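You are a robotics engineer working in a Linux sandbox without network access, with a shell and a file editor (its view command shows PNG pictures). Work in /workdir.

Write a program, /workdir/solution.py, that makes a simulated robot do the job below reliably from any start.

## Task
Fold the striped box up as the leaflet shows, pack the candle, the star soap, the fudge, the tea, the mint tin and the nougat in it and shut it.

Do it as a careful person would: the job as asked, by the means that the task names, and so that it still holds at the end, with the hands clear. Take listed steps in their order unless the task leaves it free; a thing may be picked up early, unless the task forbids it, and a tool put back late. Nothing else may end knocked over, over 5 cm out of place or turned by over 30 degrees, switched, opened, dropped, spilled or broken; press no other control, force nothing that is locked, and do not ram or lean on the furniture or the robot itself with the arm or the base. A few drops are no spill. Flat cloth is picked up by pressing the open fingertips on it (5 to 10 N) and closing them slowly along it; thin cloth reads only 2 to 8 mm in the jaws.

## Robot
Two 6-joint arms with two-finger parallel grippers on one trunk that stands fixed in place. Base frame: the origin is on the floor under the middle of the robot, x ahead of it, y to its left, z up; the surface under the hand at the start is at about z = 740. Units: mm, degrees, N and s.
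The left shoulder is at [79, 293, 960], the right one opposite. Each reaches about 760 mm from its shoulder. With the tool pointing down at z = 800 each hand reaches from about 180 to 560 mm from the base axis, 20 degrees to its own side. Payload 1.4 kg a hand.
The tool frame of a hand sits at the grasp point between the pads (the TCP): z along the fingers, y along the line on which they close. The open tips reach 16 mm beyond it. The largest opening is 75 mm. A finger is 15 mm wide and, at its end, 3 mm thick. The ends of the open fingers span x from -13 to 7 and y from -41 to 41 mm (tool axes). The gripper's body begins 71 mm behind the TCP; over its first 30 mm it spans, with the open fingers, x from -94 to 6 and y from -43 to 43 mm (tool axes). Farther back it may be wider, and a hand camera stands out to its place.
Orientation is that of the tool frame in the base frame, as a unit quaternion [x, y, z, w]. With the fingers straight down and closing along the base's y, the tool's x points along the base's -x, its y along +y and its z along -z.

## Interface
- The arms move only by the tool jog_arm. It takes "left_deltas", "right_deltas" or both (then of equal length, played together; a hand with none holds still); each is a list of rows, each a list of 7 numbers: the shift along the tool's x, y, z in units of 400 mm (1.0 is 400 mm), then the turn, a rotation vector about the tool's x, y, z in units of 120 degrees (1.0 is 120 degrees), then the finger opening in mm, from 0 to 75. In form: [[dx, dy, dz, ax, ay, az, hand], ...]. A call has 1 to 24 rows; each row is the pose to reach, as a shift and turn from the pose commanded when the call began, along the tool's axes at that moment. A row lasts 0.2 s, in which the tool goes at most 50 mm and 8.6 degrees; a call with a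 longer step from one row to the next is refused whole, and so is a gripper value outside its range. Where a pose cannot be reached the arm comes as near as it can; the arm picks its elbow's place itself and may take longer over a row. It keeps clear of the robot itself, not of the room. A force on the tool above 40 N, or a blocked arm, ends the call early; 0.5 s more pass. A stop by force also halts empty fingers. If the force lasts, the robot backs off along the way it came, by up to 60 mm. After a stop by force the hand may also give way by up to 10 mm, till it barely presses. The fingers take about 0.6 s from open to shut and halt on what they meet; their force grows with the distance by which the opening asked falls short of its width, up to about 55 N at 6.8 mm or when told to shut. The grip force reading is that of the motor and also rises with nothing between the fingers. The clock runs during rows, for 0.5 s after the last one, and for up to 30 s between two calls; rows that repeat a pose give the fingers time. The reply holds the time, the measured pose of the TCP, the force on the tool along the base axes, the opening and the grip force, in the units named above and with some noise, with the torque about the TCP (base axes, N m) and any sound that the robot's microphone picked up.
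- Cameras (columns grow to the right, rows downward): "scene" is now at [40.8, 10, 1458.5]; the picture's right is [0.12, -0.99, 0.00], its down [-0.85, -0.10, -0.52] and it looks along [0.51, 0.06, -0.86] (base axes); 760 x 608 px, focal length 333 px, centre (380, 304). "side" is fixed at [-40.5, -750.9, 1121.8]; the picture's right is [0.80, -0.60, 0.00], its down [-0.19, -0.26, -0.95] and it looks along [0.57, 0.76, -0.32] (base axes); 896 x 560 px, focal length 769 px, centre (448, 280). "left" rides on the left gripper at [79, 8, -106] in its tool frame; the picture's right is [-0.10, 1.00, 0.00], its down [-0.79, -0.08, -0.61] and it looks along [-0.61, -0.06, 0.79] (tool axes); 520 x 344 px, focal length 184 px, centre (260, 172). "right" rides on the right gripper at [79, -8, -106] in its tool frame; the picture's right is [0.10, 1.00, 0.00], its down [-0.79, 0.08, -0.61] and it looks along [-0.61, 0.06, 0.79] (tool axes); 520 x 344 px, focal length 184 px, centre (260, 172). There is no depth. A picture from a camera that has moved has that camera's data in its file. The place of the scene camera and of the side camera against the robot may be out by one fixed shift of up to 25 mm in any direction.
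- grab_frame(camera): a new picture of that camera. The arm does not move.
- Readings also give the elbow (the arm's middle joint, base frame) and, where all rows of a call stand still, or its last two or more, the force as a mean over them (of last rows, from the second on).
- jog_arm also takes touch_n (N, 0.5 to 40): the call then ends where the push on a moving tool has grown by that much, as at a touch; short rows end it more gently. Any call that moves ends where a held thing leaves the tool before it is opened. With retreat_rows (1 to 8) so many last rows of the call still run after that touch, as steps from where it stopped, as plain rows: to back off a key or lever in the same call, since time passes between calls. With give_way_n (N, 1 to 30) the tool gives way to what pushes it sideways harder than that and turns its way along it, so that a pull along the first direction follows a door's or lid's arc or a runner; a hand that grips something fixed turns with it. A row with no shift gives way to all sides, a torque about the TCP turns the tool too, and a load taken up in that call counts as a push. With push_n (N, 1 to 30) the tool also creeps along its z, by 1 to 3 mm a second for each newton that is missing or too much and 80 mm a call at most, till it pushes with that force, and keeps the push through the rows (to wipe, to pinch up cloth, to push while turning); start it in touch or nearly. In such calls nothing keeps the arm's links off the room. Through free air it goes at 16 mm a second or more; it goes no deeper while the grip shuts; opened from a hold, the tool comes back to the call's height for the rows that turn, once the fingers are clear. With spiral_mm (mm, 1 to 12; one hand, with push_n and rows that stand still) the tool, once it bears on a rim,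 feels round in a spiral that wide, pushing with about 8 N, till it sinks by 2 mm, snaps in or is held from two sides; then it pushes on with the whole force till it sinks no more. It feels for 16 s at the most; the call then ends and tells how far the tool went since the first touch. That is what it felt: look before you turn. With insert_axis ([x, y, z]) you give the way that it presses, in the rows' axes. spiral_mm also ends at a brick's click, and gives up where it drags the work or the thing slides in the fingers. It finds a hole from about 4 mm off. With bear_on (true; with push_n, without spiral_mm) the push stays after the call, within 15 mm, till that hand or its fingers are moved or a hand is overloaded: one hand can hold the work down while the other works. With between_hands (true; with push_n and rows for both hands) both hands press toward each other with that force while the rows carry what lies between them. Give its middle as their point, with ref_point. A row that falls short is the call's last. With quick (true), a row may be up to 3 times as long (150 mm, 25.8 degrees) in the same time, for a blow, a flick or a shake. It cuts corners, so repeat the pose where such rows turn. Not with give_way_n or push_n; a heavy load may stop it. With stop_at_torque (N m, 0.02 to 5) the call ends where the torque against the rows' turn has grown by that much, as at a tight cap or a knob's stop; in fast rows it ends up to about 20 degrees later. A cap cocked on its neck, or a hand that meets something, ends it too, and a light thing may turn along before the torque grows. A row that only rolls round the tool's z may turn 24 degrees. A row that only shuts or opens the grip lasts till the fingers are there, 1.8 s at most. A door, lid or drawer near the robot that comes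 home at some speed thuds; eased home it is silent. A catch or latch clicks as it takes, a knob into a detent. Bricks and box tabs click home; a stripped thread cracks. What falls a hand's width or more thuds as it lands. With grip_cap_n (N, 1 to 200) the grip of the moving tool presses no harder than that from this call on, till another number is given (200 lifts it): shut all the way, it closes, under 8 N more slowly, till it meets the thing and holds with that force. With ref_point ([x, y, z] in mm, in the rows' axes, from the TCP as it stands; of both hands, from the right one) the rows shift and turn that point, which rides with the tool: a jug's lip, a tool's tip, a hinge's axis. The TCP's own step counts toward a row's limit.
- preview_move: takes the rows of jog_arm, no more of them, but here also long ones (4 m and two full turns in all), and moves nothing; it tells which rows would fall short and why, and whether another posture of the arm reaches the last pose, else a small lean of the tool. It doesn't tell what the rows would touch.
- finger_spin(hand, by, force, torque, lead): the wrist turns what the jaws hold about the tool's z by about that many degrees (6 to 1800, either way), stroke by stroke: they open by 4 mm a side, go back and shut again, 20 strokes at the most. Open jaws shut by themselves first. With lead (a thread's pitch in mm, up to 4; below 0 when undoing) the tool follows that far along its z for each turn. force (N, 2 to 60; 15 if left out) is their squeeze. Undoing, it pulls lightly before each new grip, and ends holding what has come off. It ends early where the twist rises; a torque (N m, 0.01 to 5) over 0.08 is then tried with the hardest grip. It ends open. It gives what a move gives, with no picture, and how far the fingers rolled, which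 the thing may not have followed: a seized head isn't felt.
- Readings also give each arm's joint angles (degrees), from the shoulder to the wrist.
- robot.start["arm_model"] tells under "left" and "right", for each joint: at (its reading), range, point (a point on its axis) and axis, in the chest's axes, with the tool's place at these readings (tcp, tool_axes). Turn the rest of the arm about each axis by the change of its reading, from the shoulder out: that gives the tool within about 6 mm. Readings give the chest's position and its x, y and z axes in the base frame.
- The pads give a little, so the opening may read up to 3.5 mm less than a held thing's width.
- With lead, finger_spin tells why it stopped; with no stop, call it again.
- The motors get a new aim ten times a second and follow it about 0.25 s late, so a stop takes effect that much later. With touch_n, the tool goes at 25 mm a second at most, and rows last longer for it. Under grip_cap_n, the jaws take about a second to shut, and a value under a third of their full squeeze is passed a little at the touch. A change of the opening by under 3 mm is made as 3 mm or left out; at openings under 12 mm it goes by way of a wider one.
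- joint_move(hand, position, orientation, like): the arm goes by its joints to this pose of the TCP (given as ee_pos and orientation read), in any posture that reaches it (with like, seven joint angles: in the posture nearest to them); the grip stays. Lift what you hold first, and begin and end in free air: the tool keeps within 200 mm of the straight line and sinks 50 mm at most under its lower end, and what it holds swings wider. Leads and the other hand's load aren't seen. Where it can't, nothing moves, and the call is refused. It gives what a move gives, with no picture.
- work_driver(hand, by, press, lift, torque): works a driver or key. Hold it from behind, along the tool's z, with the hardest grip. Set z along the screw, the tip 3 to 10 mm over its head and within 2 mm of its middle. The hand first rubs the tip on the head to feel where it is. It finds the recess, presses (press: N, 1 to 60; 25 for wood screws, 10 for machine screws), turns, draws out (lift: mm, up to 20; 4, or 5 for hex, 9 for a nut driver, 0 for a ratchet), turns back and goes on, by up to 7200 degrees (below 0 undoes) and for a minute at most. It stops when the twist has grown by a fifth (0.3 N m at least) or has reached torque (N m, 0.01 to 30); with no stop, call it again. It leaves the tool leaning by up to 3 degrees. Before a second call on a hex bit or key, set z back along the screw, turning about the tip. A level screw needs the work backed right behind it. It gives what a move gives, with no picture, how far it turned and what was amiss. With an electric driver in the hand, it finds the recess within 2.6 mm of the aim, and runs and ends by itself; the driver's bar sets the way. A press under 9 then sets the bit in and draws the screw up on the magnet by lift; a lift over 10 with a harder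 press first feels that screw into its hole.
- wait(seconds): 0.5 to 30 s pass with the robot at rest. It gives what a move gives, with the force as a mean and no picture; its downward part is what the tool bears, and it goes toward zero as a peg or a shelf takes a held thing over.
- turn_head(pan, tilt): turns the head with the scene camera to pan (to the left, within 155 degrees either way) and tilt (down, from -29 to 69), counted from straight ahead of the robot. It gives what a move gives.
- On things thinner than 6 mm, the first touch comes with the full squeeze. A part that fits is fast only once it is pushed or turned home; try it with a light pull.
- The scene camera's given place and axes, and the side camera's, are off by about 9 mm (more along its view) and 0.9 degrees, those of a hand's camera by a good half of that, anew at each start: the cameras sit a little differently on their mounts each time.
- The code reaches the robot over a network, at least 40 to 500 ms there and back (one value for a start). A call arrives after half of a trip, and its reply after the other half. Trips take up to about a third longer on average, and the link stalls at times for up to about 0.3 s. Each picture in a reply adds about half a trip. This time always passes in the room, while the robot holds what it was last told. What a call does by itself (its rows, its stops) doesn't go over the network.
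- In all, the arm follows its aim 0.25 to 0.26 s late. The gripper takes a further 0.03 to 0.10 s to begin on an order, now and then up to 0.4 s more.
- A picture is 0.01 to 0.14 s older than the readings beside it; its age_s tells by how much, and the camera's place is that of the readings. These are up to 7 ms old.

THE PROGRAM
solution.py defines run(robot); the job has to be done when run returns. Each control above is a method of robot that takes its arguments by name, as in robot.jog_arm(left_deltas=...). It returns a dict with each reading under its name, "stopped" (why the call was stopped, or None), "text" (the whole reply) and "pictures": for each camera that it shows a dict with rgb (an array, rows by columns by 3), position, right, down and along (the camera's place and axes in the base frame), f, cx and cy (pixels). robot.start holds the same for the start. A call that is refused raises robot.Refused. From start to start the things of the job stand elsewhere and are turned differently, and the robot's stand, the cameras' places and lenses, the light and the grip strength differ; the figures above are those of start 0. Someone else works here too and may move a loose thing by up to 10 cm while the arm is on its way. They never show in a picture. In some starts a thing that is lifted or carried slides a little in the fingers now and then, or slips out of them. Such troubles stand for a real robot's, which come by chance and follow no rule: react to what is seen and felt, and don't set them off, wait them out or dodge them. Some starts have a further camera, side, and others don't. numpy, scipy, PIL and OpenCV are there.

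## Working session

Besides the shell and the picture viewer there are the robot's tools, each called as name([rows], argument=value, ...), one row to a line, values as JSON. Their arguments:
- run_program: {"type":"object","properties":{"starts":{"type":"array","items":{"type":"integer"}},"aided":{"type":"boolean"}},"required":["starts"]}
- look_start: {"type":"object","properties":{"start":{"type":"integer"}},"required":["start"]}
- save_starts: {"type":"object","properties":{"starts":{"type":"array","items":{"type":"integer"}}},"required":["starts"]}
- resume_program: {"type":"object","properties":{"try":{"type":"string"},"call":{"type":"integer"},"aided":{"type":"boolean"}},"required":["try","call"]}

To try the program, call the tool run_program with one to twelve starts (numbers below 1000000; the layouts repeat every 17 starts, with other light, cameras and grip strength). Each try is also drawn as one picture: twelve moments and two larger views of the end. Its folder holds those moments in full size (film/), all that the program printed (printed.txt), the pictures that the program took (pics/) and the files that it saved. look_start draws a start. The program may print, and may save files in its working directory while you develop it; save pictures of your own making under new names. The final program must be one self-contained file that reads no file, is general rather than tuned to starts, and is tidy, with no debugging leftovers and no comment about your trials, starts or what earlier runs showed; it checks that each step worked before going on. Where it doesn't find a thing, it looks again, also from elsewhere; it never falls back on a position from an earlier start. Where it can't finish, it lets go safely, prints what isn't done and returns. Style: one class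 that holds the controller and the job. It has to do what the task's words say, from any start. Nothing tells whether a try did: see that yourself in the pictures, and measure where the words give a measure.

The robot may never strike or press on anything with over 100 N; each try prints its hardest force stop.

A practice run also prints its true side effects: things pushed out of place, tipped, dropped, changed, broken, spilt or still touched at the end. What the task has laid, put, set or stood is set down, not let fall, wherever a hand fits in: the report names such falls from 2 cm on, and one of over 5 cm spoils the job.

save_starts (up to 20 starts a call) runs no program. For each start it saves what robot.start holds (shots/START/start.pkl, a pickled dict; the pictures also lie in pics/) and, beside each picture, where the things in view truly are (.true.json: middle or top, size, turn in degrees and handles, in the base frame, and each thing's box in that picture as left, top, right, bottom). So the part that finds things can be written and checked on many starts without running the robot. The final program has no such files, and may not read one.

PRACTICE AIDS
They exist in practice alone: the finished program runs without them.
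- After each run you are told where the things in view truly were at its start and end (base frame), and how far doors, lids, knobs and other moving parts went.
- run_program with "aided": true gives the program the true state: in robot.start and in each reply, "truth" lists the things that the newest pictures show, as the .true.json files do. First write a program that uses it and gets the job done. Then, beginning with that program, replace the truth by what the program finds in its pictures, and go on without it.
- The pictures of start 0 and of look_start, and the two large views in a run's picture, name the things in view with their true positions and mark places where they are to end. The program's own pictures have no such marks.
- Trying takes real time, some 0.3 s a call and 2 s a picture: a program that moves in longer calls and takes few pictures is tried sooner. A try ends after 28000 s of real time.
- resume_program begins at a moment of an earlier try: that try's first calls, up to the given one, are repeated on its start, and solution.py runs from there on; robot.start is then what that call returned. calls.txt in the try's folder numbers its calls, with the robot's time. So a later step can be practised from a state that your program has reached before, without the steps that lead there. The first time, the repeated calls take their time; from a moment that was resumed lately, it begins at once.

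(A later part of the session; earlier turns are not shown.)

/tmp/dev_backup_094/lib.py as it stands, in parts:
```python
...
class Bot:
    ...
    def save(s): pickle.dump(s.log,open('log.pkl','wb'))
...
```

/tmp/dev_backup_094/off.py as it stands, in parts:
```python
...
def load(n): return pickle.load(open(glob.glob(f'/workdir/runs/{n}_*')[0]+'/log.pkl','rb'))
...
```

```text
truly, at the start (base frame, mm): striped box middle [539.0, -227.0, 741.0], turned 149.0 degrees; candle middle [500.0, 64.0, 759.0], turned -147.0 degrees; striped box inside top [539.0, -228.0, 742.0], turned 149.0 degrees; star soap middle [439.0, 28.0, 758.0], turned -160.0 degrees; fudge middle [462.0, 134.0, 758.0], turned -64.0 degrees; tea middle [400.0, 100.0, 759.0], turned -145.0 degrees; mint tin middle [423.0, 204.0, 758.0], turned -163.0 degrees; nougat middle [362.0, 170.0, 758.0], turned -57.0 degrees; striped box right side middle [439.0, -167.0, 741.0], turned to -0.0 degrees (shut 90.0, open 0.0); striped box right back ear middle [390.0, -248.0, 741.0], turned to 0.0 degrees (shut 90.0, open 0.0); treats board middle [431.0, 117.0, 744.0], turned -151.0 degrees; striped box right front ear middle [489.0, -84.0, 741.0], turned to -0.0 degrees (shut 90.0, open 0.0); striped box right lid wing middle [349.0, -336.0, 741.0], turned to 0.0 degrees (shut 90.0, open 0.0); striped box back wall middle [490.0, -309.0, 741.0], turned to -0.0 degrees (shut 90.0, open 0.0); striped box front wall middle [589.0, -145.0, 741.0], turned to -0.0 degrees (shut 90.0, open 0.0); striped box wall top middle [603.0, -121.0, 741.0], turned to -0.0 degrees (shut 90.0, open 0.0)
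truly, at the end (base frame, mm): striped box middle [390.0, -133.0, 741.0], turned -179.0 degrees; candle middle [434.0, -163.0, 752.0], turned 180.0 degrees; striped box inside top [390.0, -134.0, 742.0], turned -179.0 degrees; star soap middle [345.0, -167.0, 751.0], turned 177.0 degrees; fudge middle [390.0, -167.0, 751.0], turned -90.0 degrees; tea middle [434.0, -112.0, 752.0], turned -179.0 degrees; mint tin middle [347.0, -110.0, 751.0], turned 140.0 degrees; nougat middle [390.0, -109.0, 751.0], turned -88.0 degrees; treats board middle [431.0, 117.0, 744.0], turned -151.0 degrees; striped box right back ear middle [327.0, -201.0, 767.0], turned to 89.5 degrees (shut 90.0, open 0.0); striped box wall top middle [390.0, -65.0, 793.0], turned to 92.6 degrees (shut 90.0, open 0.0); striped box right front ear middle [328.0, -66.0, 767.0], turned to 89.6 degrees (shut 90.0, open 0.0); striped box front wall middle [390.0, -63.0, 767.0], turned to 89.5 degrees (shut 90.0, open 0.0); striped box back wall middle [391.0, -204.0, 767.0], turned to 87.7 degrees (shut 90.0, open 0.0); striped box lid flap middle [390.0, -72.0, 773.0], turned to 88.2 degrees (shut 90.0, open 0.0); striped box inner wall middle [390.0, -68.0, 767.0], turned to 86.6 degrees (shut 90.0, open 0.0)
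truly, parts that move: striped box right side turns from 90 (shut) to 0 (open) degrees: -0 at the start, -0 to 148.5 on the way, 89.6 at the end; striped box right back ear turns from 90 (shut) to 0 (open) degrees: 0 at the start, -17.5 to 151.7 on the way, 89.5 at the end; striped box right front ear turns from 90 (shut) to 0 (open) degrees: -0 at the start, -17.1 to 152.7 on the way, 89.6 at the end; striped box right lid wing turns from 90 (shut) to 0 (open) degrees: 0 at the start, 0 to 160.5 on the way, 91.2 at the end; striped box back wall turns from 90 (shut) to 0 (open) degrees: -0 at the start, -0.9 to 90.5 on the way, 87.7 at the end; striped box front wall turns from 90 (shut) to 0 (open) degrees: -0 at the start, -0.4 to 90.5 on the way, 89.5 at the end; striped box wall top turns from 90 (shut) to 0 (open) degrees: -0 at the start, -0.7 to 97 on the way, 92.6 at the end; striped box lid flap turns from 90 (shut) to 0 (open) degrees: 0 at the start, -8.5 to 137.5 on the way, 88.2 at the end
Next: prepare the work
Next: raise the sides
Next: set the sides upright
Next: bend the inner wall
Next: fold the near front ear
Next: fold the far front ear
Next: raise the front wall
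Next: roll and lock the inner wall
Next: fold the far back ear
Next: fold the near back ear
Next: raise the back wall
Next: crease the near wing
Next: crease the far wing
Next: crease the flap
Next: set the box down
Next: pack the candle
Next: pack the star soap
Next: pack the fudge
Next: pack the tea
Next: pack the mint tin
Next: pack the nougat
Next: check that all is packed
Next: shut the lid
Next: take the hands away
The box is folded, packed and shut.

start 111: the program ran to its end; ended at 1354 s after 648 calls; force stops 0; side effects: none; picture: runs/094_start111/film.png
truly, at the start (base frame, mm): striped box middle [375.0, -199.0, 741.0], turned 161.0 degrees; candle middle [336.0, 97.0, 759.0], turned 101.0 degrees; striped box inside top [374.0, -200.0, 742.0], turned 161.0 degrees; star soap middle [325.0, 167.0, 758.0], turned 88.0 degrees; fudge middle [415.0, 107.0, 758.0], turned -176.0 degrees; tea middle [407.0, 176.0, 759.0], turned 103.0 degrees; mint tin middle [494.0, 116.0, 758.0], turned 85.0 degrees; nougat middle [486.0, 186.0, 758.0], turned -169.0 degrees; striped box right front ear middle [295.0, -71.0, 741.0], turned to -0.0 degrees (shut 90.0, open 0.0); striped box right side middle [264.0, -162.0, 741.0], turned to -0.0 degrees (shut 90.0, open 0.0); treats board middle [411.0, 141.0, 744.0], turned 97.0 degrees; striped box front wall middle [405.0, -109.0, 741.0], turned to -0.0 degrees (shut 90.0, open 0.0); striped box wall top middle [415.0, -82.0, 741.0], turned to -0.0 degrees (shut 90.0, open 0.0); striped box right back ear middle [234.0, -252.0, 741.0], turned to 0.0 degrees (shut 90.0, open 0.0); striped box inner wall middle [423.0, -55.0, 741.0], turned to 0.0 degrees (shut 90.0, open 0.0); striped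 box back wall middle [344.0, -290.0, 741.0], turned to -0.0 degrees (shut 90.0, open 0.0)
truly, at the end (base frame, mm): striped box middle [403.0, -77.0, 741.0], turned 165.0 degrees; candle middle [436.0, -112.0, 752.0], turned 60.0 degrees; striped box inside top [402.0, -79.0, 742.0], turned 165.0 degrees; star soap middle [351.0, -91.0, 751.0], turned 21.0 degrees; fudge middle [394.0, -106.0, 751.0], turned 76.0 degrees; tea middle [448.0, -64.0, 752.0], turned 75.0 degrees; mint tin middle [366.0, -41.0, 751.0], turned 34.0 degrees; nougat middle [407.0, -51.0, 751.0], turned 76.0 degrees; treats board middle [411.0, 141.0, 744.0], turned 97.0 degrees; striped box right front ear middle [360.0, 3.0, 767.0], turned to 89.6 degrees (shut 90.0, open 0.0); striped box wall top middle [420.0, -12.0, 793.0], turned to 92.1 degrees (shut 90.0, open 0.0); striped box front wall middle [420.0, -10.0, 767.0], turned to 89.5 degrees (shut 90.0, open 0.0); striped box inner wall middle [419.0, -15.0, 767.0], turned to 87.1 degrees (shut 90.0, open 0.0); striped box lid flap middle [418.0, -18.0, 771.0], turned to 87.5 degrees (shut 90.0, open 0.0); striped box right lid wing middle [318.0, -57.0, 773.0], turned to 90.6 degrees (shut 90.0, open 0.0); striped box right side middle [314.0, -54.0, 767.0], turned to 89.4 degrees (shut 90.0, open 0.0)
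truly, parts that move: striped box right front ear turns from 90 (shut) to 0 (open) degrees: -0 at the start, -18.7 to 152.4 on the way, 89.6 at the end; striped box right side turns from 90 (shut) to 0 (open) degrees: -0 at the start, -0 to 149.2 on the way, 89.4 at the end; striped box front wall turns from 90 (shut) to 0 (open) degrees: -0 at the start, -1.3 to 90.5 on the way, 89.5 at the end; striped box wall top turns from 90 (shut) to 0 (open) degrees: -0 at the start, -0.7 to 96.6 on the way, 92.1 at the end; striped box right back ear turns from 90 (shut) to 0 (open) degrees: 0 at the start, -19 to 153.3 on the way, 89.5 at the end; striped box inner wall turns from 90 (shut) to 0 (open) degrees: 0 at the start, -0.1 to 128.1 on the way, 87.1 at the end; striped box back wall turns from 90 (shut) to 0 (open) degrees: -0 at the start, -0.9 to 90.5 on the way, 87.7 at the end; striped box lid flap turns from 90 (shut) to 0 (open) degrees: 0 at the start, -14.2 to 137.4 on the way, 87.5 at the end
Next: prepare the work
Next: raise the sides
Next: set the sides upright
Next: bend the inner wall
Next: fold the near front ear
Next: fold the far front ear
Next: raise the front wall
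Next: roll and lock the inner wall
Next: fold the far back ear
Next: fold the near back ear
Next: raise the back wall
Next: crease the near wing
Next: crease the far wing
Next: crease the flap
Next: set the box down
Next: pack the candle
Next: pack the star soap
Next: pack the fudge
Next: pack the tea
Trouble: stopped in row 5 (left hand): the held thing left the tool; the commanded pose is now the measured one
Next: pack the mint tin
Next: pack the nougat
Next: check that all is packed
Next: shut the lid
Next: take the hands away
The box is folded, packed and shut.

start 112: the program ran to its end; ended at 1286 s after 610 calls; force stops 0; side effects: none; picture: runs/094_start112/film.png
truly, at the start (base frame, mm): striped box middle [390.0, -81.0, 741.0], turned -157.0 degrees; candle middle [294.0, 249.0, 760.0], turned 37.0 degrees; striped box inside top [391.0, -82.0, 742.0], turned -157.0 degrees; star soap middle [352.0, 289.0, 758.0], turned 24.0 degrees; fudge middle [338.0, 182.0, 760.0], turned 120.0 degrees; tea middle [396.0, 220.0, 760.0], turned 39.0 degrees; mint tin middle [381.0, 115.0, 760.0], turned 21.0 degrees; nougat middle [440.0, 153.0, 760.0], turned 127.0 degrees; striped box right front ear middle [245.0, -38.0, 741.0], turned to -0.0 degrees (shut 90.0, open 0.0); striped box front wall middle [352.0, 7.0, 741.0], turned to -0.1 degrees (shut 90.0, open 0.0); striped box right side middle [283.0, -127.0, 741.0], turned to -0.0 degrees (shut 90.0, open 0.0); striped box wall top middle [341.0, 33.0, 741.0], turned to 0.0 degrees (shut 90.0, open 0.0); striped box inner wall middle [330.0, 59.0, 741.0], turned to 0.0 degrees (shut 90.0, open 0.0); treats board middle [367.0, 201.0, 746.0], turned 33.0 degrees; striped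 box right back ear middle [321.0, -214.0, 741.0], turned to -0.0 degrees (shut 90.0, open 0.0); striped box back wall middle [428.0, -169.0, 741.0], turned to 0.0 degrees (shut 90.0, open 0.0)
truly, at the end (base frame, mm): striped box middle [400.0, -94.0, 741.0], turned 176.0 degrees; candle middle [437.0, -131.0, 752.0], turned -8.0 degrees; striped box inside top [400.0, -95.0, 742.0], turned 176.0 degrees; star soap middle [353.0, -118.0, 751.0], turned -41.0 degrees; fudge middle [395.0, -123.0, 751.0], turned 86.0 degrees; tea middle [444.0, -73.0, 752.0], turned -4.0 degrees; mint tin middle [358.0, -65.0, 751.0], turned -21.0 degrees; nougat middle [401.0, -65.0, 751.0], turned 87.0 degrees; treats board middle [367.0, 201.0, 744.0], turned 33.0 degrees; striped box right front ear middle [343.0, -22.0, 767.0], turned to 89.6 degrees (shut 90.0, open 0.0); striped box wall top middle [405.0, -27.0, 793.0], turned to 92.0 degrees (shut 90.0, open 0.0); striped box front wall middle [405.0, -24.0, 767.0], turned to 89.5 degrees (shut 90.0, open 0.0); striped box inner wall middle [405.0, -29.0, 767.0], turned to 87.2 degrees (shut 90.0, open 0.0); striped box lid flap middle [405.0, -32.0, 765.0], turned to 87.4 degrees (shut 90.0, open 0.0); striped box left front ear middle [467.0, -31.0, 767.0], turned to 89.6 degrees (shut 90.0, open 0.0); striped box right back ear middle [332.0, -157.0, 767.0], turned to 89.6 degrees (shut 90.0, open 0.0)
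truly, parts that move: striped box right front ear turns from 90 (shut) to 0 (open) degrees: -0 at the start, -20.8 to 152.4 on the way, 89.6 at the end; striped box front wall turns from 90 (shut) to 0 (open) degrees: -0.1 at the start, -0.7 to 90.5 on the way, 89.5 at the end; striped box right side turns from 90 (shut) to 0 (open) degrees: -0 at the start, -0 to 149.9 on the way, 89.4 at the end; striped box wall top turns from 90 (shut) to 0 (open) degrees: 0 at the start, -0.5 to 97 on the way, 92 at the end; striped box inner wall turns from 90 (shut) to 0 (open) degrees: 0 at the start, -0.4 to 136.6 on the way, 87.2 at the end; striped box right back ear turns from 90 (shut) to 0 (open) degrees: -0 at the start, -21.1 to 151.7 on the way, 89.6 at the end; striped box back wall turns from 90 (shut) to 0 (open) degrees: 0 at the start, -0.5 to 90.5 on the way, 89.7 at the end; striped box right lid wing turns from 90 (shut) to 0 (open) degrees: -0 at the start, -0.5 to 159.9 on the way, 90.5 at the end
Next: prepare the work
Next: raise the sides
Next: set the sides upright
Next: bend the inner wall
Next: fold the near front ear
Next: fold the far front ear
Next: raise the front wall
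Next: roll and lock the inner wall
Next: fold the far back ear
Next: fold the near back ear
Next: raise the back wall
Next: crease the near wing
Next: crease the far wing
Next: crease the flap
Next: set the box down
Next: pack the candle
Next: pack the star soap
Next: pack the fudge
Next: pack the tea
Next: pack the mint tin
Next: pack the nougat
Next: check that all is packed
Next: shut the lid
Next: take the hands away
The box is folded, packed and shut.

start 113: the program ran to its end; ended at 1332 s after 619 calls; force stops 0; side effects: none; picture: runs/094_start113/film.png
truly, at the start (base frame, mm): striped box middle [440.0, -150.0, 741.0], turned -149.0 degrees; candle middle [499.0, 144.0, 759.0], turned -100.0 degrees; striped box inside top [441.0, -151.0, 742.0], turned -149.0 degrees; star soap middle [484.0, 75.0, 758.0], turned -113.0 degrees; fudge middle [422.0, 163.0, 758.0], turned -17.0 degrees; tea middle [404.0, 96.0, 759.0], turned -98.0 degrees; mint tin middle [344.0, 183.0, 758.0], turned -116.0 degrees; nougat middle [327.0, 116.0, 758.0], turned -10.0 degrees; striped box right front ear middle [291.0, -126.0, 741.0], turned to -0.0 degrees (shut 90.0, open 0.0); striped box front wall middle [392.0, -68.0, 741.0], turned to -0.0 degrees (shut 90.0, open 0.0); striped box wall top middle [377.0, -43.0, 741.0], turned to -0.0 degrees (shut 90.0, open 0.0); striped box inner wall middle [363.0, -19.0, 741.0], turned to -0.0 degrees (shut 90.0, open 0.0); striped box right side middle [339.0, -210.0, 741.0], turned to -0.0 degrees (shut 90.0, open 0.0); treats board middle [413.0, 130.0, 744.0], turned -104.0 degrees; striped box left front ear middle [492.0, -8.0, 741.0], turned to -0.0 degrees (shut 90.0, open 0.0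); striped box right back ear middle [388.0, -291.0, 741.0], turned to 0.0 degrees (shut 90.0, open 0.0)
truly, at the end (base frame, mm): striped box middle [399.0, -63.0, 741.0], turned 172.0 degrees; candle middle [438.0, -96.0, 752.0], turned -150.0 degrees; striped box inside top [398.0, -64.0, 742.0], turned 172.0 degrees; star soap middle [351.0, -84.0, 751.0], turned 172.0 degrees; fudge middle [394.0, -92.0, 751.0], turned -97.0 degrees; tea middle [444.0, -44.0, 752.0], turned -98.0 degrees; mint tin middle [360.0, -29.0, 751.0], turned -170.0 degrees; nougat middle [402.0, -36.0, 751.0], turned -98.0 degrees; treats board middle [413.0, 130.0, 744.0], turned -104.0 degrees; striped box right front ear middle [346.0, 12.0, 767.0], turned to 89.6 degrees (shut 90.0, open 0.0); striped box wall top middle [408.0, 4.0, 793.0], turned to 90.1 degrees (shut 90.0, open 0.0); striped box front wall middle [408.0, 6.0, 767.0], turned to 89.5 degrees (shut 90.0, open 0.0); striped box inner wall middle [407.0, 1.0, 767.0], turned to 89.1 degrees (shut 90.0, open 0.0); striped box lid flap middle [407.0, -2.0, 766.0], turned to 86.7 degrees (shut 90.0, open 0.0); striped box right side middle [308.0, -51.0, 767.0], turned to 89.4 degrees (shut 90.0, open 0.0); striped box right lid wing middle [312.0, -53.0, 770.0], turned to 91.0 degrees (shut 90.0, open 0.0)
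truly, parts that move: striped box right front ear turns from 90 (shut) to 0 (open) degrees: -0 at the start, -12.5 to 153 on the way, 89.6 at the end; striped box front wall turns from 90 (shut) to 0 (open) degrees: -0 at the start, -1.2 to 90.5 on the way, 89.5 at the end; striped box wall top turns from 90 (shut) to 0 (open) degrees: -0 at the start, -1.1 to 94.2 on the way, 90.1 at the end; striped box inner wall turns from 90 (shut) to 0 (open) degrees: -0 at the start, -0.1 to 128.6 on the way, 89.1 at the end; striped box right side turns from 90 (shut) to 0 (open) degrees: -0 at the start, -0 to 146.8 on the way, 89.4 at the end; striped box left front ear turns from 90 (shut) to 0 (open) degrees: -0 at the start, -9.2 to 152.8 on the way, 89.6 at the end; striped box right back ear turns from 90 (shut) to 0 (open) degrees: 0 at the start, -12.8 to 152.6 on the way, 89.5 at the end; striped box back wall turns from 90 (shut) to 0 (open) degrees: -0 at the start, -1.4 to 90.5 on the way, 88.8 at the end
Next: prepare the work
Next: raise the sides
Next: set the sides upright
Next: bend the inner wall
Next: fold the near front ear
Next: fold the far front ear
Next: raise the front wall
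Next: roll and lock the inner wall
Next: fold the far back ear
Next: fold the near back ear
Next: raise the back wall
Next: crease the near wing
Next: crease the far wing
Next: crease the flap
Next: set the box down
Next: pack the candle
Next: pack the star soap
Next: pack the fudge
Next: pack the tea
Next: pack the mint tin
Next: pack the nougat
Next: check that all is packed
Next: shut the lid
Next: take the hands away
The box is folded, packed and shut.

start 114: the program ran to its end; ended at 1175 s after 606 calls; force stops 1, the hardest at 40 N; side effects: none; picture: runs/094_start114/film.png
truly, at the start (base frame, mm): striped box middle [349.0, -190.0, 741.0], turned 172.0 degrees; candle middle [415.0, 219.0, 759.0], turned 26.0 degrees; striped box inside top [349.0, -192.0, 742.0], turned 172.0 degrees; star soap middle [479.0, 247.0, 758.0], turned 13.0 degrees; fudge middle [444.0, 144.0, 758.0], turned 109.0 degrees; tea middle [509.0, 170.0, 759.0], turned 28.0 degrees; mint tin middle [474.0, 70.0, 758.0], turned 10.0 degrees; nougat middle [539.0, 96.0, 758.0], turned 116.0 degrees; treats board middle [477.0, 157.0, 744.0], turned 22.0 degrees; striped box right front ear middle [248.0, -78.0, 741.0], turned to -0.0 degrees (shut 90.0, open 0.0); striped box inner wall middle [371.0, -40.0, 741.0], turned to -0.0 degrees (shut 90.0, open 0.0); striped box right side middle [233.0, -173.0, 741.0], turned to -0.0 degrees (shut 90.0, open 0.0); striped box front wall middle [363.0, -96.0, 741.0], turned to -0.0 degrees (shut 90.0, open 0.0); striped box wall top middle [367.0, -68.0, 741.0], turned to -0.0 degrees (shut 90.0, open 0.0); striped box right back ear middle [220.0, -267.0, 741.0], turned to 0.0 degrees (shut 90.0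, open 0.0); striped box back wall middle [335.0, -285.0, 741.0], turned to -0.0 degrees (shut 90.0, open 0.0)
truly, at the end (base frame, mm): striped box middle [409.0, -76.0, 741.0], turned -179.0 degrees; candle middle [449.0, -101.0, 752.0], turned -18.0 degrees; striped box inside top [409.0, -77.0, 742.0], turned -179.0 degrees; star soap middle [364.0, -106.0, 751.0], turned -34.0 degrees; fudge middle [407.0, -107.0, 751.0], turned 91.0 degrees; tea middle [448.0, -54.0, 752.0], turned 2.0 degrees; mint tin middle [364.0, -54.0, 751.0], turned -22.0 degrees; nougat middle [407.0, -52.0, 751.0], turned 92.0 degrees; treats board middle [477.0, 157.0, 744.0], turned 22.0 degrees; striped box wall top middle [407.0, -9.0, 793.0], turned to 91.7 degrees (shut 90.0, open 0.0); striped box right front ear middle [345.0, -11.0, 767.0], turned to 89.6 degrees (shut 90.0, open 0.0); striped box front wall middle [407.0, -6.0, 767.0], turned to 89.5 degrees (shut 90.0, open 0.0); striped box lid flap middle [407.0, -15.0, 772.0], turned to 88.0 degrees (shut 90.0, open 0.0); striped box inner wall middle [407.0, -12.0, 767.0], turned to 87.5 degrees (shut 90.0, open 0.0); striped box left front ear middle [469.0, -7.0, 767.0], turned to 89.6 degrees (shut 90.0, open 0.0); striped box right lid wing middle [322.0, -80.0, 774.0], turned to 90.6 degrees (shut 90.0, open 0.0)
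truly, parts that move: striped box right front ear turns from 90 (shut) to 0 (open) degrees: -0 at the start, -11.4 to 152.9 on the way, 89.6 at the end; striped box inner wall turns from 90 (shut) to 0 (open) degrees: -0 at the start, -0.3 to 126.8 on the way, 87.5 at the end; striped box right side turns from 90 (shut) to 0 (open) degrees: -0 at the start, -0 to 146.3 on the way, 89.4 at the end; striped box front wall turns from 90 (shut) to 0 (open) degrees: -0 at the start, -1.6 to 90.5 on the way, 89.5 at the end; striped box wall top turns from 90 (shut) to 0 (open) degrees: -0 at the start, -0.8 to 96.2 on the way, 91.7 at the end; striped box right back ear turns from 90 (shut) to 0 (open) degrees: 0 at the start, -11.7 to 152.9 on the way, 89.5 at the end; striped box back wall turns from 90 (shut) to 0 (open) degrees: -0 at the start, -1 to 90.5 on the way, 87.7 at the end; striped box lid flap turns from 90 (shut) to 0 (open) degrees: 0 at the start, -10.4 to 136.7 on the way, 88 at the end
Next: prepare the work
Next: raise the sides
Next: set the sides upright
Next: bend the inner wall
Next: fold the near front ear
Next: fold the far front ear
Next: raise the front wall
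Next: roll and lock the inner wall
Next: fold the far back ear
Next: fold the near back ear
Next: raise the back wall
Next: crease the near wing
Next: crease the far wing
Next: crease the flap
Next: set the box down
Next: pack the candle
Next: pack the star soap
Next: pack the fudge
Next: pack the tea
Next: pack the mint tin
Next: pack the nougat
Next: check that all is packed
Next: shut the lid
Next: take the hands away
The box is folded, packed and shut.

start 115: the program ran to its end; ended at 1757 s after 737 calls; force stops 2, the hardest at 43 N; side effects: none; picture: runs/094_start115/film.png
truly, at the start (base frame, mm): striped box middle [333.0, -111.0, 741.0], turned 169.0 degrees; candle middle [284.0, 350.0, 759.0], turned -17.0 degrees; striped box inside top [333.0, -112.0, 742.0], turned 169.0 degrees; star soap middle [351.0, 327.0, 758.0], turned -30.0 degrees; fudge middle [256.0, 275.0, 758.0], turned 66.0 degrees; tea middle [321.0, 250.0, 759.0], turned -15.0 degrees; mint tin middle [227.0, 200.0, 758.0], turned -33.0 degrees; nougat middle [292.0, 175.0, 758.0], turned 73.0 degrees; striped box right front ear middle [238.0, 7.0, 741.0], turned to -0.0 degrees (shut 90.0, open 0.0); striped box front wall middle [352.0, -17.0, 741.0], turned to -0.0 degrees (shut 90.0, open 0.0); striped box wall top middle [358.0, 11.0, 741.0], turned to -0.0 degrees (shut 90.0, open 0.0); striped box inner wall middle [363.0, 38.0, 741.0], turned to -0.0 degrees (shut 90.0, open 0.0); treats board middle [288.0, 263.0, 744.0], turned -21.0 degrees; striped box right side middle [218.0, -88.0, 741.0], turned to -0.0 degrees (shut 90.0, open 0.0); striped box left front ear middle [467.0, -40.0, 741.0], turned to -0.0 degrees (shut 90.0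, open 0.0); striped box right back ear middle [200.0, -181.0, 741.0], turned to 0.0 degrees (shut 90.0, open 0.0)
truly, at the end (base frame, mm): striped box middle [380.0, -97.0, 741.0], turned 178.0 degrees; candle middle [418.0, -120.0, 752.0], turned -58.0 degrees; striped box inside top [380.0, -98.0, 742.0], turned 178.0 degrees; star soap middle [325.0, -112.0, 751.0], turned -132.0 degrees; fudge middle [377.0, -124.0, 751.0], turned -92.0 degrees; tea middle [423.0, -72.0, 752.0], turned -92.0 degrees; mint tin middle [337.0, -78.0, 751.0], turned -16.0 degrees; nougat middle [377.0, -72.0, 751.0], turned 89.0 degrees; treats board middle [287.0, 261.0, 744.0], turned -21.0 degrees; striped box wall top middle [382.0, -29.0, 793.0], turned to 86.5 degrees (shut 90.0, open 0.0); striped box front wall middle [382.0, -27.0, 767.0], turned to 89.5 degrees (shut 90.0, open 0.0); striped box lid flap middle [382.0, -35.0, 774.0], turned to 88.5 degrees (shut 90.0, open 0.0); striped box inner wall middle [382.0, -32.0, 768.0], turned to 92.6 degrees (shut 90.0, open 0.0); striped box left front ear middle [444.0, -31.0, 767.0], turned to 89.6 degrees (shut 90.0, open 0.0); striped box right lid wing middle [292.0, -96.0, 774.0], turned to 88.6 degrees (shut 90.0, open 0.0); striped box right side middle [289.0, -94.0, 767.0], turned to 90.3 degrees (shut 90.0, open 0.0)
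truly, parts that move: striped box right front ear turns from 90 (shut) to 0 (open) degrees: -0 at the start, -17.8 to 152.5 on the way, 89.6 at the end; striped box front wall turns from 90 (shut) to 0 (open) degrees: -0 at the start, -3.3 to 90.6 on the way, 89.5 at the end; striped box wall top turns from 90 (shut) to 0 (open) degrees: -0 at the start, -0.9 to 92.2 on the way, 86.5 at the end; striped box inner wall turns from 90 (shut) to 0 (open) degrees: -0 at the start, -0.5 to 140.5 on the way, 92.6 at the end; striped box right side turns from 90 (shut) to 0 (open) degrees: -0 at the start, -0 to 148.8 on the way, 90.3 at the end; striped box left front ear turns from 90 (shut) to 0 (open) degrees: -0 at the start, -9.1 to 152.6 on the way, 89.6 at the end; striped box right back ear turns from 90 (shut) to 0 (open) degrees: 0 at the start, -18.1 to 152.7 on the way, 89.5 at the end; striped box lid flap turns from 90 (shut) to 0 (open) degrees: 0 at the start, -14.9 to 135.8 on the way, 88.5 at the end
Next: prepare the work
Next: raise the sides
Trouble: the right hand has no hold on the card
Next: set the sides upright
Next: bend the inner wall
Next: fold the near front ear
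Next: fold the far front ear
Next: raise the front wall
Next: roll and lock the inner wall
Trouble: the inner wall didn't come over the ears
Trouble: stopped in row 1 (left hand): the force on the tool passed its limit at 43 N (the readings are from after the stop); the commanded pose is now the measured one
Trouble: stopped in row 1 (left hand): the force on the tool passed its limit at 41 N (the readings are from after the stop); the commanded pose is now the measured one
Next: fold the far back ear
Next: fold the near back ear
Next: raise the back wall
Next: crease the near wing
Next: crease the far wing
Next: crease the flap
Next: set the box down
Next: pack the candle
Next: pack the star soap
Next: pack the fudge
Next: pack the tea
Next: pack the mint tin
Next: pack the nougat
Next: check that all is packed
Next: shut the lid
Next: take the hands away
The box is folded, packed and shut.

start 116: the program ran to its end; ended at 1203 s after 597 calls; force stops 1, the hardest at 40 N; side effects: none; picture: runs/094_start116/film.png
truly, at the start (base frame, mm): striped box middle [358.0, -147.0, 741.0], turned 141.0 degrees; candle middle [316.0, 202.0, 760.0], turned 43.0 degrees; striped box inside top [358.0, -147.0, 742.0], turned 141.0 degrees; star soap middle [369.0, 248.0, 758.0], turned 30.0 degrees; fudge middle [367.0, 140.0, 760.0], turned 126.0 degrees; tea middle [421.0, 185.0, 760.0], turned 45.0 degrees; mint tin middle [418.0, 78.0, 760.0], turned 27.0 degrees; nougat middle [472.0, 123.0, 759.0], turned 133.0 degrees; striped box right side middle [267.0, -73.0, 741.0], turned to 0.0 degrees (shut 90.0, open 0.0); striped box right front ear middle [328.0, 2.0, 741.0], turned to -0.0 degrees (shut 90.0, open 0.0); striped box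 front wall middle [418.0, -72.0, 741.0], turned to 0.0 degrees (shut 90.0, open 0.0); striped box wall top middle [436.0, -50.0, 741.0], turned to -0.1 degrees (shut 90.0, open 0.0); striped box right back ear middle [208.0, -147.0, 741.0], turned to 0.0 degrees (shut 90.0, open 0.0); striped box inner wall middle [454.0, -28.0, 741.0], turned to -0.0 degrees (shut 90.0, open 0.0); striped box back wall middle [299.0, -221.0, 741.0], turned to 0.0 degrees (shut 90.0, open 0.0); treats board middle [394.0, 162.0, 746.0], turned 39.0 degrees
truly, at the end (base frame, mm): striped box middle [379.0, -88.0, 741.0], turned 176.0 degrees; candle middle [419.0, -114.0, 752.0], turned -11.0 degrees; striped box inside top [379.0, -89.0, 742.0], turned 176.0 degrees; star soap middle [334.0, -111.0, 751.0], turned -38.0 degrees; fudge middle [377.0, -118.0, 751.0], turned 87.0 degrees; tea middle [422.0, -67.0, 752.0], turned -4.0 degrees; mint tin middle [338.0, -62.0, 751.0], turned -4.0 degrees; nougat middle [381.0, -61.0, 751.0], turned 87.0 degrees; treats board middle [394.0, 162.0, 744.0], turned 39.0 degrees; striped box right front ear middle [321.0, -17.0, 767.0], turned to 89.6 degrees (shut 90.0, open 0.0); striped box wall top middle [383.0, -21.0, 793.0], turned to 84.1 degrees (shut 90.0, open 0.0); striped box front wall middle [383.0, -18.0, 767.0], turned to 89.5 degrees (shut 90.0, open 0.0); striped box inner wall middle [383.0, -23.0, 768.0], turned to 95.1 degrees (shut 90.0, open 0.0); striped box lid flap middle [383.0, -27.0, 772.0], turned to 88.1 degrees (shut 90.0, open 0.0); striped box left front ear middle [445.0, -24.0, 767.0], turned to 89.6 degrees (shut 90.0, open 0.0); striped box right lid wing middle [291.0, -84.0, 774.0], turned to 88.4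 degrees (shut 90.0, open 0.0)
truly, parts that move: striped box right side turns from 90 (shut) to 0 (open) degrees: 0 at the start, 0 to 143.4 on the way, 89.4 at the end; striped box right front ear turns from 90 (shut) to 0 (open) degrees: -0 at the start, -6.4 to 152.9 on the way, 89.6 at the end; striped box front wall turns from 90 (shut) to 0 (open) degrees: 0 at the start, -0.4 to 90.6 on the way, 89.5 at the end; striped box wall top turns from 90 (shut) to 0 (open) degrees: -0.1 at the start, -1.4 to 90.5 on the way, 84.1 at the end; striped box right back ear turns from 90 (shut) to 0 (open) degrees: 0 at the start, -6.4 to 152.5 on the way, 89.5 at the end; striped box inner wall turns from 90 (shut) to 0 (open) degrees: -0 at the start, -0.1 to 126.9 on the way, 95.1 at the end; striped box back wall turns from 90 (shut) to 0 (open) degrees: 0 at the start, -0.8 to 90.5 on the way, 87.7 at the end; striped box lid flap turns from 90 (shut) to 0 (open) degrees: 0 at the start, -18.1 to 134.7 on the way, 88.1 at the end
Next: prepare the work
Next: raise the sides
Next: set the sides upright
Next: bend the inner wall
Next: fold the near front ear
Next: fold the far front ear
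Next: raise the front wall
Next: roll and lock the inner wall
Next: fold the far back ear
Next: fold the near back ear
Next: raise the back wall
Next: crease the near wing
Next: crease the far wing
Next: crease the flap
Next: set the box down
Next: pack the candle
Next: pack the star soap
Next: pack the fudge
Next: pack the tea
Next: pack the mint tin
Next: pack the nougat
Next: check that all is packed
Next: shut the lid
Next: take the hands away
The box is folded, packed and shut.
```

```bash
cd /workdir; python - <<'EOF_PY'
from PIL import Image, ImageDraw
import glob,os
im=Image.open('runs/094_start105/film.png'); print(im.size)
print(sorted(os.listdir('runs/094_start105/film')))
EOF_PY
```

```text
(1280, 1000)
['00_0s.png', '01_96s.png', '02_206s.png', '03_496s.png', '04_806s.png', '05_1068s.png', '06_1109s.png', '07_1167s.png', '08_1187s.png', '09_1226s.png', '10_1256s.png', '11_1316s.png']
```

View /workdir/runs/094_start112/film.png

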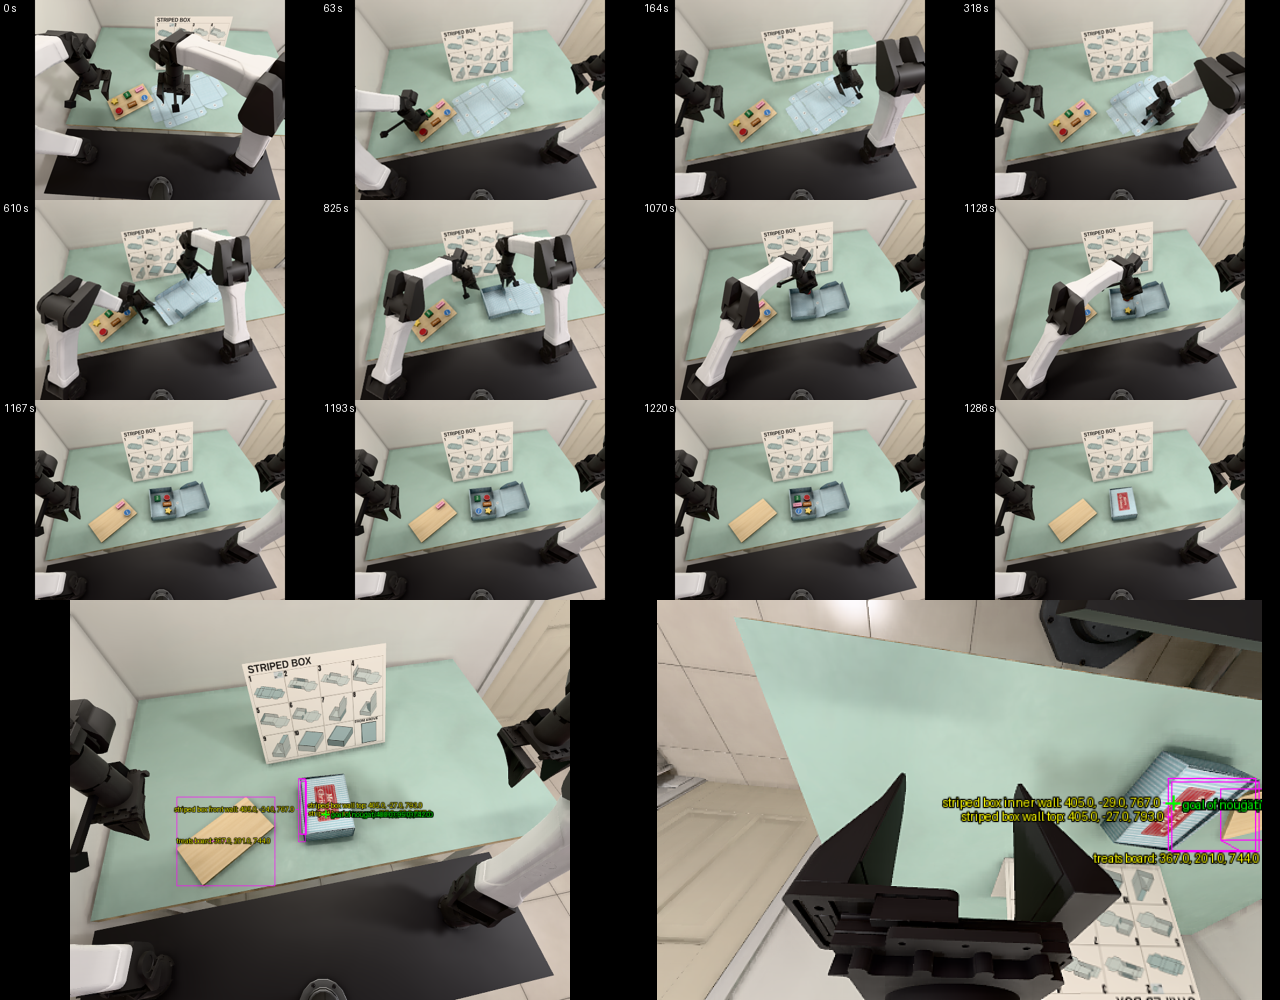

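```bash
cd /workdir; cat > dev/ends.py <<'EOF_PY'
# crops of the packed and the shut box: python dev/ends.py RUN
import sys,glob,json,os,numpy as np,cv2
from PIL import Image, ImageDraw
ds=sorted(glob.glob(f'/workdir/runs/{sys.argv[1]}_start*'))
W=Image.new('RGB',(6*300,4*250))
for i,d in enumerate(ds):
    lefts=sorted(glob.glob(d+'/pics/*left.png')); sc=sorted(glob.glob(d+'/pics/*scene.png'))
    before=[f for f in sc if os.path.basename(f)>os.path.basename(lefts[-1])][0]
    for j,f in enumerate((before,sc[-1])):
        c=json.load(open(f[:-3]+'json')); p=np.array([385,-100,760])-c['position']; z=p@c['along']
        x,y=c['cx']+c['f']*(p@c['right'])/z,c['cy']+c['f']*(p@c['down'])/z; r=c['f']*175/z
        im=Image.open(f).convert('RGB').crop((int(x-r),int(y-r/1.2),int(x+r),int(y+r/1.2))).resize((300,250),Image.LANCZOS)
        ImageDraw.Draw(im).text((4,4),d.split('start')[1]+' '+os.path.basename(f),fill=(255,0,0)); W.paste(im,((i%6)*300,(i//6*2+j)*250))
W.save('/workdir/v/a.png')
EOF_PY
python dev/ends.py 094; sed -n '/def shut_lid/,$p' dev/lid.py
```

```text
    def shut_lid(self):
        """The right hand brings the lid over, the left one keeps the box in place and then steers the flap in."""
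        self.find_box()
        if self.is_shut():
            return
        self.bring(self.shut_needs())
        stages = self.lid_course()
        path, widths = [self.lid_pose(*stage) for stage in stages], [stage[-1] for stage in stages]
        self.approach("left", self.guide_pose(-80, 35), grip=0)
        self.go("left", [self.guide_pose(-80, 35), self.guide_pose(-63, 35)], step=20)
        self.swing("right", self.box @ pose([0, 45, 40]) @ path[0], grip=0)
        self.go("right", [pose(35 * V) @ path[0], path[0]], step=20, grip_cap_n=200)
        self.go("right", path[1:], grip=widths[1:], step=12, rest=1)
        self.rep("lid over")
        if np.linalg.norm(self.tip("right") - apply(self.goal["right"], TIP)) > 15:
            raise Trouble("the lid is blocked")
        self.angles.update(back=90, lid=65)
        self.go("left", [self.guide_pose(-100, 40), self.guide_pose(-100, 90)], step=20)
        self.go("left", [self.guide_pose(-62, 92), self.guide_pose(-45, 88)], step=6, rest=1)
        self.rep("guiding", "left")
        self.both(dict(left=[self.guide_pose(*spot) for spot in np.linspace((-45, 88), (-49, 70), 6)],
                       right=[self.lid_pose(*stage) for stage in np.linspace(stages[-1], (90, 77, 68, 25, 75), 6)]))
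        self.rep("entered", "left")
        self.go("left", self.guide_pose(-100, 75), step=15)
        home = np.linspace((90, 77, 68, 25, 75), (90, 90, 70, 14, 75), 6)
        self.go("right", [self.lid_pose(*stage) for stage in home], force=-UP * 6, rest=3)
        self.rep("down")
        self.let_up("right", 110)
        self.angles.update(LID_STATES[-1])
        self.find_box(LID_STATES)
        self.rep("shut")
        if not self.is_shut():
            raise Trouble("the lid isn't shut")

    def is_shut(self):
        return self.angles["back"] > 72 and self.angles["back"] + self.angles["lid"] > 168
```

View /workdir/v/a.png

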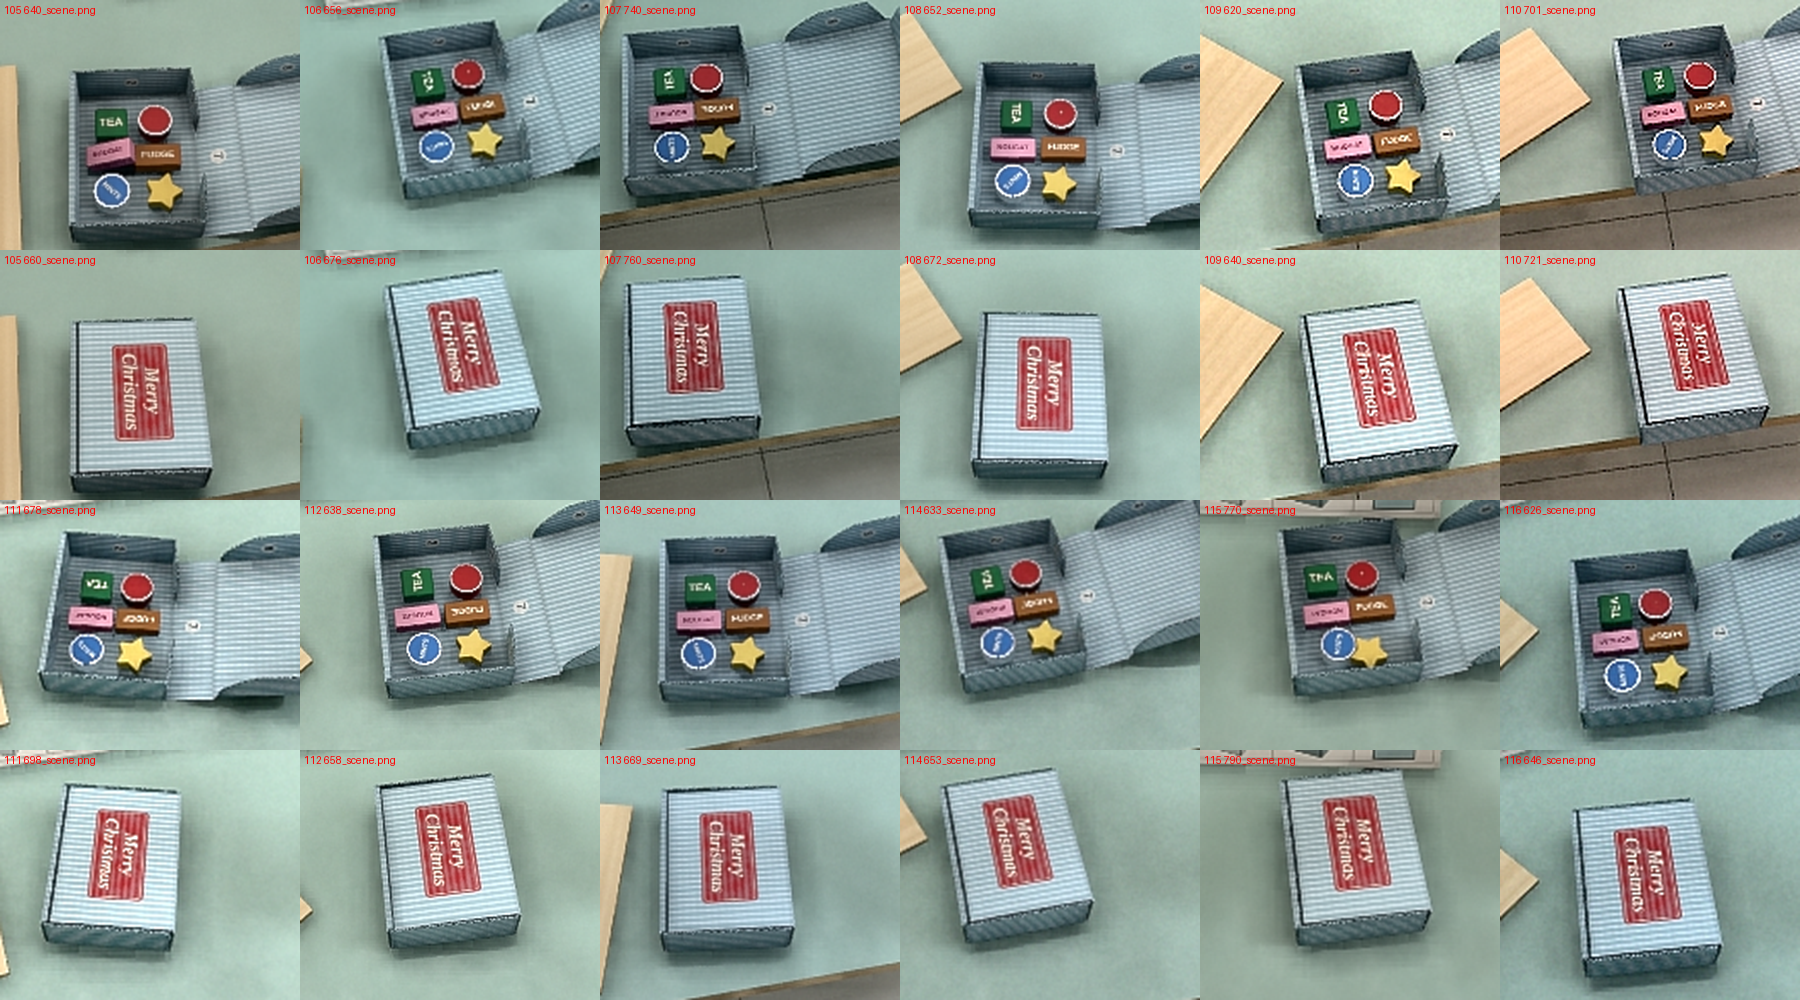

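```bash
cd /workdir; sed -n '/def raise_front_wall/,/def fold_back_ear/p' dev/fold.py; grep -n "FRONT_STATES =" -A4 dev/*.py | cut -c1-220; ls runs/094_start115/pics | grep png | awk -F_ '$1>380 && $1<600' | tr '\n' ' '
```

```text
    def raise_front_wall(self):
        """The left hand lifts the front wall by the inner one, while the right hand holds the base down."""
        if self.angles["front"] > 20:
            return
        lifts = [[self.grasp("inner", (0, -160), V, U, dict(front=front, top=0, inner=55 - 0.45 * front), tilt) for front in np.linspace(0, 68, 13)] for tilt in (0, 12, 22)]
        hold, lift = self.bring([("right", self.base_holds()), ("left", lifts, self.base_holds()[0][0])])
        self.hold_base(hold[0])
        self.pinch("left", lift[0], force=14)
        self.go("left", lift[1:], step=8, rest=10)
        self.rep("lifted", "left")
        self.angles.update(front=34, top=5, inner=45)
        self.check_card("left")
        self.go("left", lift[-2:6:-1], step=8)
        self.release("left", 110)
        self.let_up("right")

    def roll_inner_wall(self):
        """The left hand rolls the inner wall over the ears, while the right one holds the base down."""
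        self.raise_front_wall()
        roll, (*_, widths, pushes) = self.roll_way(), zip(*self.roll_course())
        _, hold, _ = self.bring([("left", [roll], self.base_holds()[0][0]), ("right", self.base_holds()), ("right", self.lock_ways(), roll[-1])])
        self.hold_base(hold[0])
        self.approach("left", roll[0], 130, grip=widths[0])
        self.go("left", roll[0], step=20)
        self.angles.update(front=52, top=30, inner=76)
        self.follow("left", roll[1:], list(widths[1:]), pushes[1:])
        self.move("left", self.hand("left"), grip=0, rest=5, grip_cap_n=10)
        self.rep("squeezed", "left")
        if not 3 < self.state["left_width"] < 12:
            raise Trouble("the inner wall didn't come over the ears")
        self.angles.update(FRONT_STATES[-1])
        self.let_up("right", 80)

    def close_front(self):
        if self.clicks < 2:
            if self.angles["front"] < 80:
                self.roll_inner_wall()
            self.lock_front()
        self.park("right")
        if self.holds_front():
            self.release("left", 90, 50)
        locked = "near side", "far side", "near front ear", "far front ear"
        self.angles.update(FRONT_STATES[-1] | dict.fromkeys(locked, 90))
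        self.find_box([dict.fromkeys(("near back ear", "far back ear"), -5)])

    @staticmethod
    def lock_ways(v=-67):
        return [[place([-60, v - 2, 52], stance(*turn), (-2.5, 0, 16))] for turn in ((80, 20, 300), (60, 15, 270), (60, 30, 270))]

    def lock_front(self):
        """The left hand squeezes the walls together and the right one presses on their top, till both tabs click."""
        self.hold_front()
        for shift in 0, -3, 2:
            ways = self.lock_ways((apply(inv(self.box), self.tip("left"))[1] - 67.5) / 2 + shift)
            T, = self.way("right", ways, self.here("left")) or self.tow(*ways)
            self.approach("right", T, 80, grip=0)
            self.go("right", pose(UP * 10) @ T, rest=1)
            self.go("right", [T, T], force=[-UP * 8, -UP * 20], rest=2)
            for force, opening in (26, 10), (31, 14):
                if self.clicks >= 2 or self.tip("right")[2] < TABLE + 40:
                    break
                allowed = self.load["right"] @ -UP + 35 - self.force("right")[2]
                self.go("right", T, force=-UP * min(force, allowed), rest=1)
                self.rep("pressing")
                self.move("left", self.goal["left"], grip=opening, rest=2, grip_cap_n=200)
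                self.rep("opened", "left")
                for squeeze in 7, 40:
                    self.move("left", self.goal["left"], grip=0, rest=5, grip_cap_n=squeeze)
                    self.rep(f"lock {self.clicks}", "left")
            self.let_up("right", 80)
            if self.clicks >= 2:
                return
        raise Trouble("the front wall didn't lock")
dev/fold.py:7:FRONT_STATES = [dict(front=front, top=top, inner=inner) for front, top, inner in ((0, 0, 42), (32, 3, 42), (54, 2, 30), (52, 30, 76), (90, 90, 90))]
dev/fold.py-8-
dev/fold.py-9-
dev/fold.py-10-# Poses to calibrate from, as hand, x, y, height and stance: high over the table, and low over the blank's usual place.
dev/fold.py-11-HIGH_POSTS = [("right", 330, -380, 170, 270), ("right", 300, -260, 150, 180), ("right", 340, -140, 130, 100),
398_right.png 402_right.png 427_right.png 429_right.png 460_scene.png 462_right.png 464_right.png 491_scene.png 493_right.png 495_right.png 522_scene.png 524_right.png 526_right.png 560_scene.png 562_right.png 576_right.png 586_right.png 
```

```bash
cd /workdir; python - <<'EOF_PY'
from PIL import Image, ImageDraw
import glob,os
fs='429_right 460_scene 462_right 464_right 491_scene 493_right 495_right 522_scene 524_right 526_right 560_scene 562_right'.split()
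W=Image.new('RGB',(520*3,344*4))
for i,f in enumerate(fs):
    im=Image.open(f'runs/094_start115/pics/{f}.png').convert('RGB')
    if 'scene' in f: im=im.crop((290,220,550,392)).resize((520,344),Image.LANCZOS)
    ImageDraw.Draw(im).text((5,5),f,fill=(255,0,0)); W.paste(im,((i%3)*520,(i//3)*344))
W.save('v/a.png')
EOF_PY
sed -n '/def roll_course/,/def raise_front_wall/p' dev/fold.py; sed -n '/def follow/,/^$/p' dev/*.py; sed -n '/def hold_base/,/^$/p' dev/*.py; sed -n '/def hold_front/,/^$/p' dev/*.py
```

```text
    def roll_course(self):
        """Where the left hand's inner fingertip goes, how the hand leans, how far it is open and how it pushes.

        It pushes the front wall up to the ears, takes the inner wall over them and ends astride both."""
        polar = lambda radius, angle: radius * np.array([cos(angle), sin(angle)])
        stages = [(34, 50, 22, 0), (44, 55, 22, 0), (54, 60, 22, 20), (65, 63, 20, 40), (74, 65, 16, 46),
                  (80, 68, 12, 46), (80, 80, 8, 46), (80, 92, 4, 46), (80, 104, 0, 42), (80, 116, 0, 36),
                  (81, 128, 0, 31), (83, 140, 0, 25), (86, 152, 0, 19), (89, 164, 0, 14)]
        course = [(polar(55, front) + polar(27, front + bend), lean, width,
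                   np.array([0, sin(front + bend) * (bend < 100), cos(front + bend)]) * np.interp(front + bend, (90, 160), (0, 3.5)))
                  for front, bend, lean, width in stages]
        if self.angles["top"] + self.angles["inner"] < 80:
            return [((74, 52), 22, 0, 0 * UP)] + course
        return [((8, 82), 45, 70, 0 * UP), ((-15, 80), 45, 70, V), ((-37, 79), 45, 70, 2 * V), ((-26, 58), 30, 46, 2 * V - UP)] + course[-5:]

    def roll_way(self):
        return [place([52, -69.5 - out, up], rot("y", 22) @ stance(0, lean, 90), (0, -width / 2 - 1.5, 16)) for (out, up), lean, width, _ in self.roll_course()]

    @staticmethod
    def base_holds():
        return [[place([u, 15, CARD], stance(0, 32, 270))] for u in (40, 0)]

    def hold_base(self, T):
        self.park("left")
        self.approach("right", T, grip=75)
        self.locate("right", {}, 8)
        self.hold_down("right", T, 22)

    def raise_front_wall(self):
    def follow(self, h, path, grips=None, pushes=None, limit=12):
        """Goes along poses in the box's frame, pushing harder wherever the soft arm has been held back."""
        extra = np.zeros(3)
        for i, T in enumerate(path):
            push = self.box[:3, :3] @ pushes[i] if pushes else 0
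            self.go(h, T, grip=grips and grips[i:i + 1], force=push + extra, step=7)
            _, points, axes = self.chain(h, self.solve(h, self.goal[h]))
            goal = apply(self.goal[h], TIP)
            levers = np.cross(axes, goal - points)
            give = levers.T @ (levers / STIFFNESS[:, None]) / 1000
            extra = extra + 0.6 * np.linalg.solve(give + 0.5 * np.eye(3), goal - self.tip(h))
            extra *= limit / max(np.linalg.norm(extra), limit)

    def hold_base(self, T):
        self.park("left")
        self.approach("right", T, grip=75)
        self.locate("right", {}, 8)
        self.hold_down("right", T, 22)

    def hold_front(self):
        """The left hand takes the box by its front wall, unless it has it already."""
        if not self.holds_front():
            holds = [[place([u, -67, 24], rot("y", 24) @ stance(0), (-3.5, 0, 16))] for u in (55, 20)]
            hold, = self.bring([("left", holds)])
            self.park("right")
            self.pinch("left", hold[0], force=28)
```

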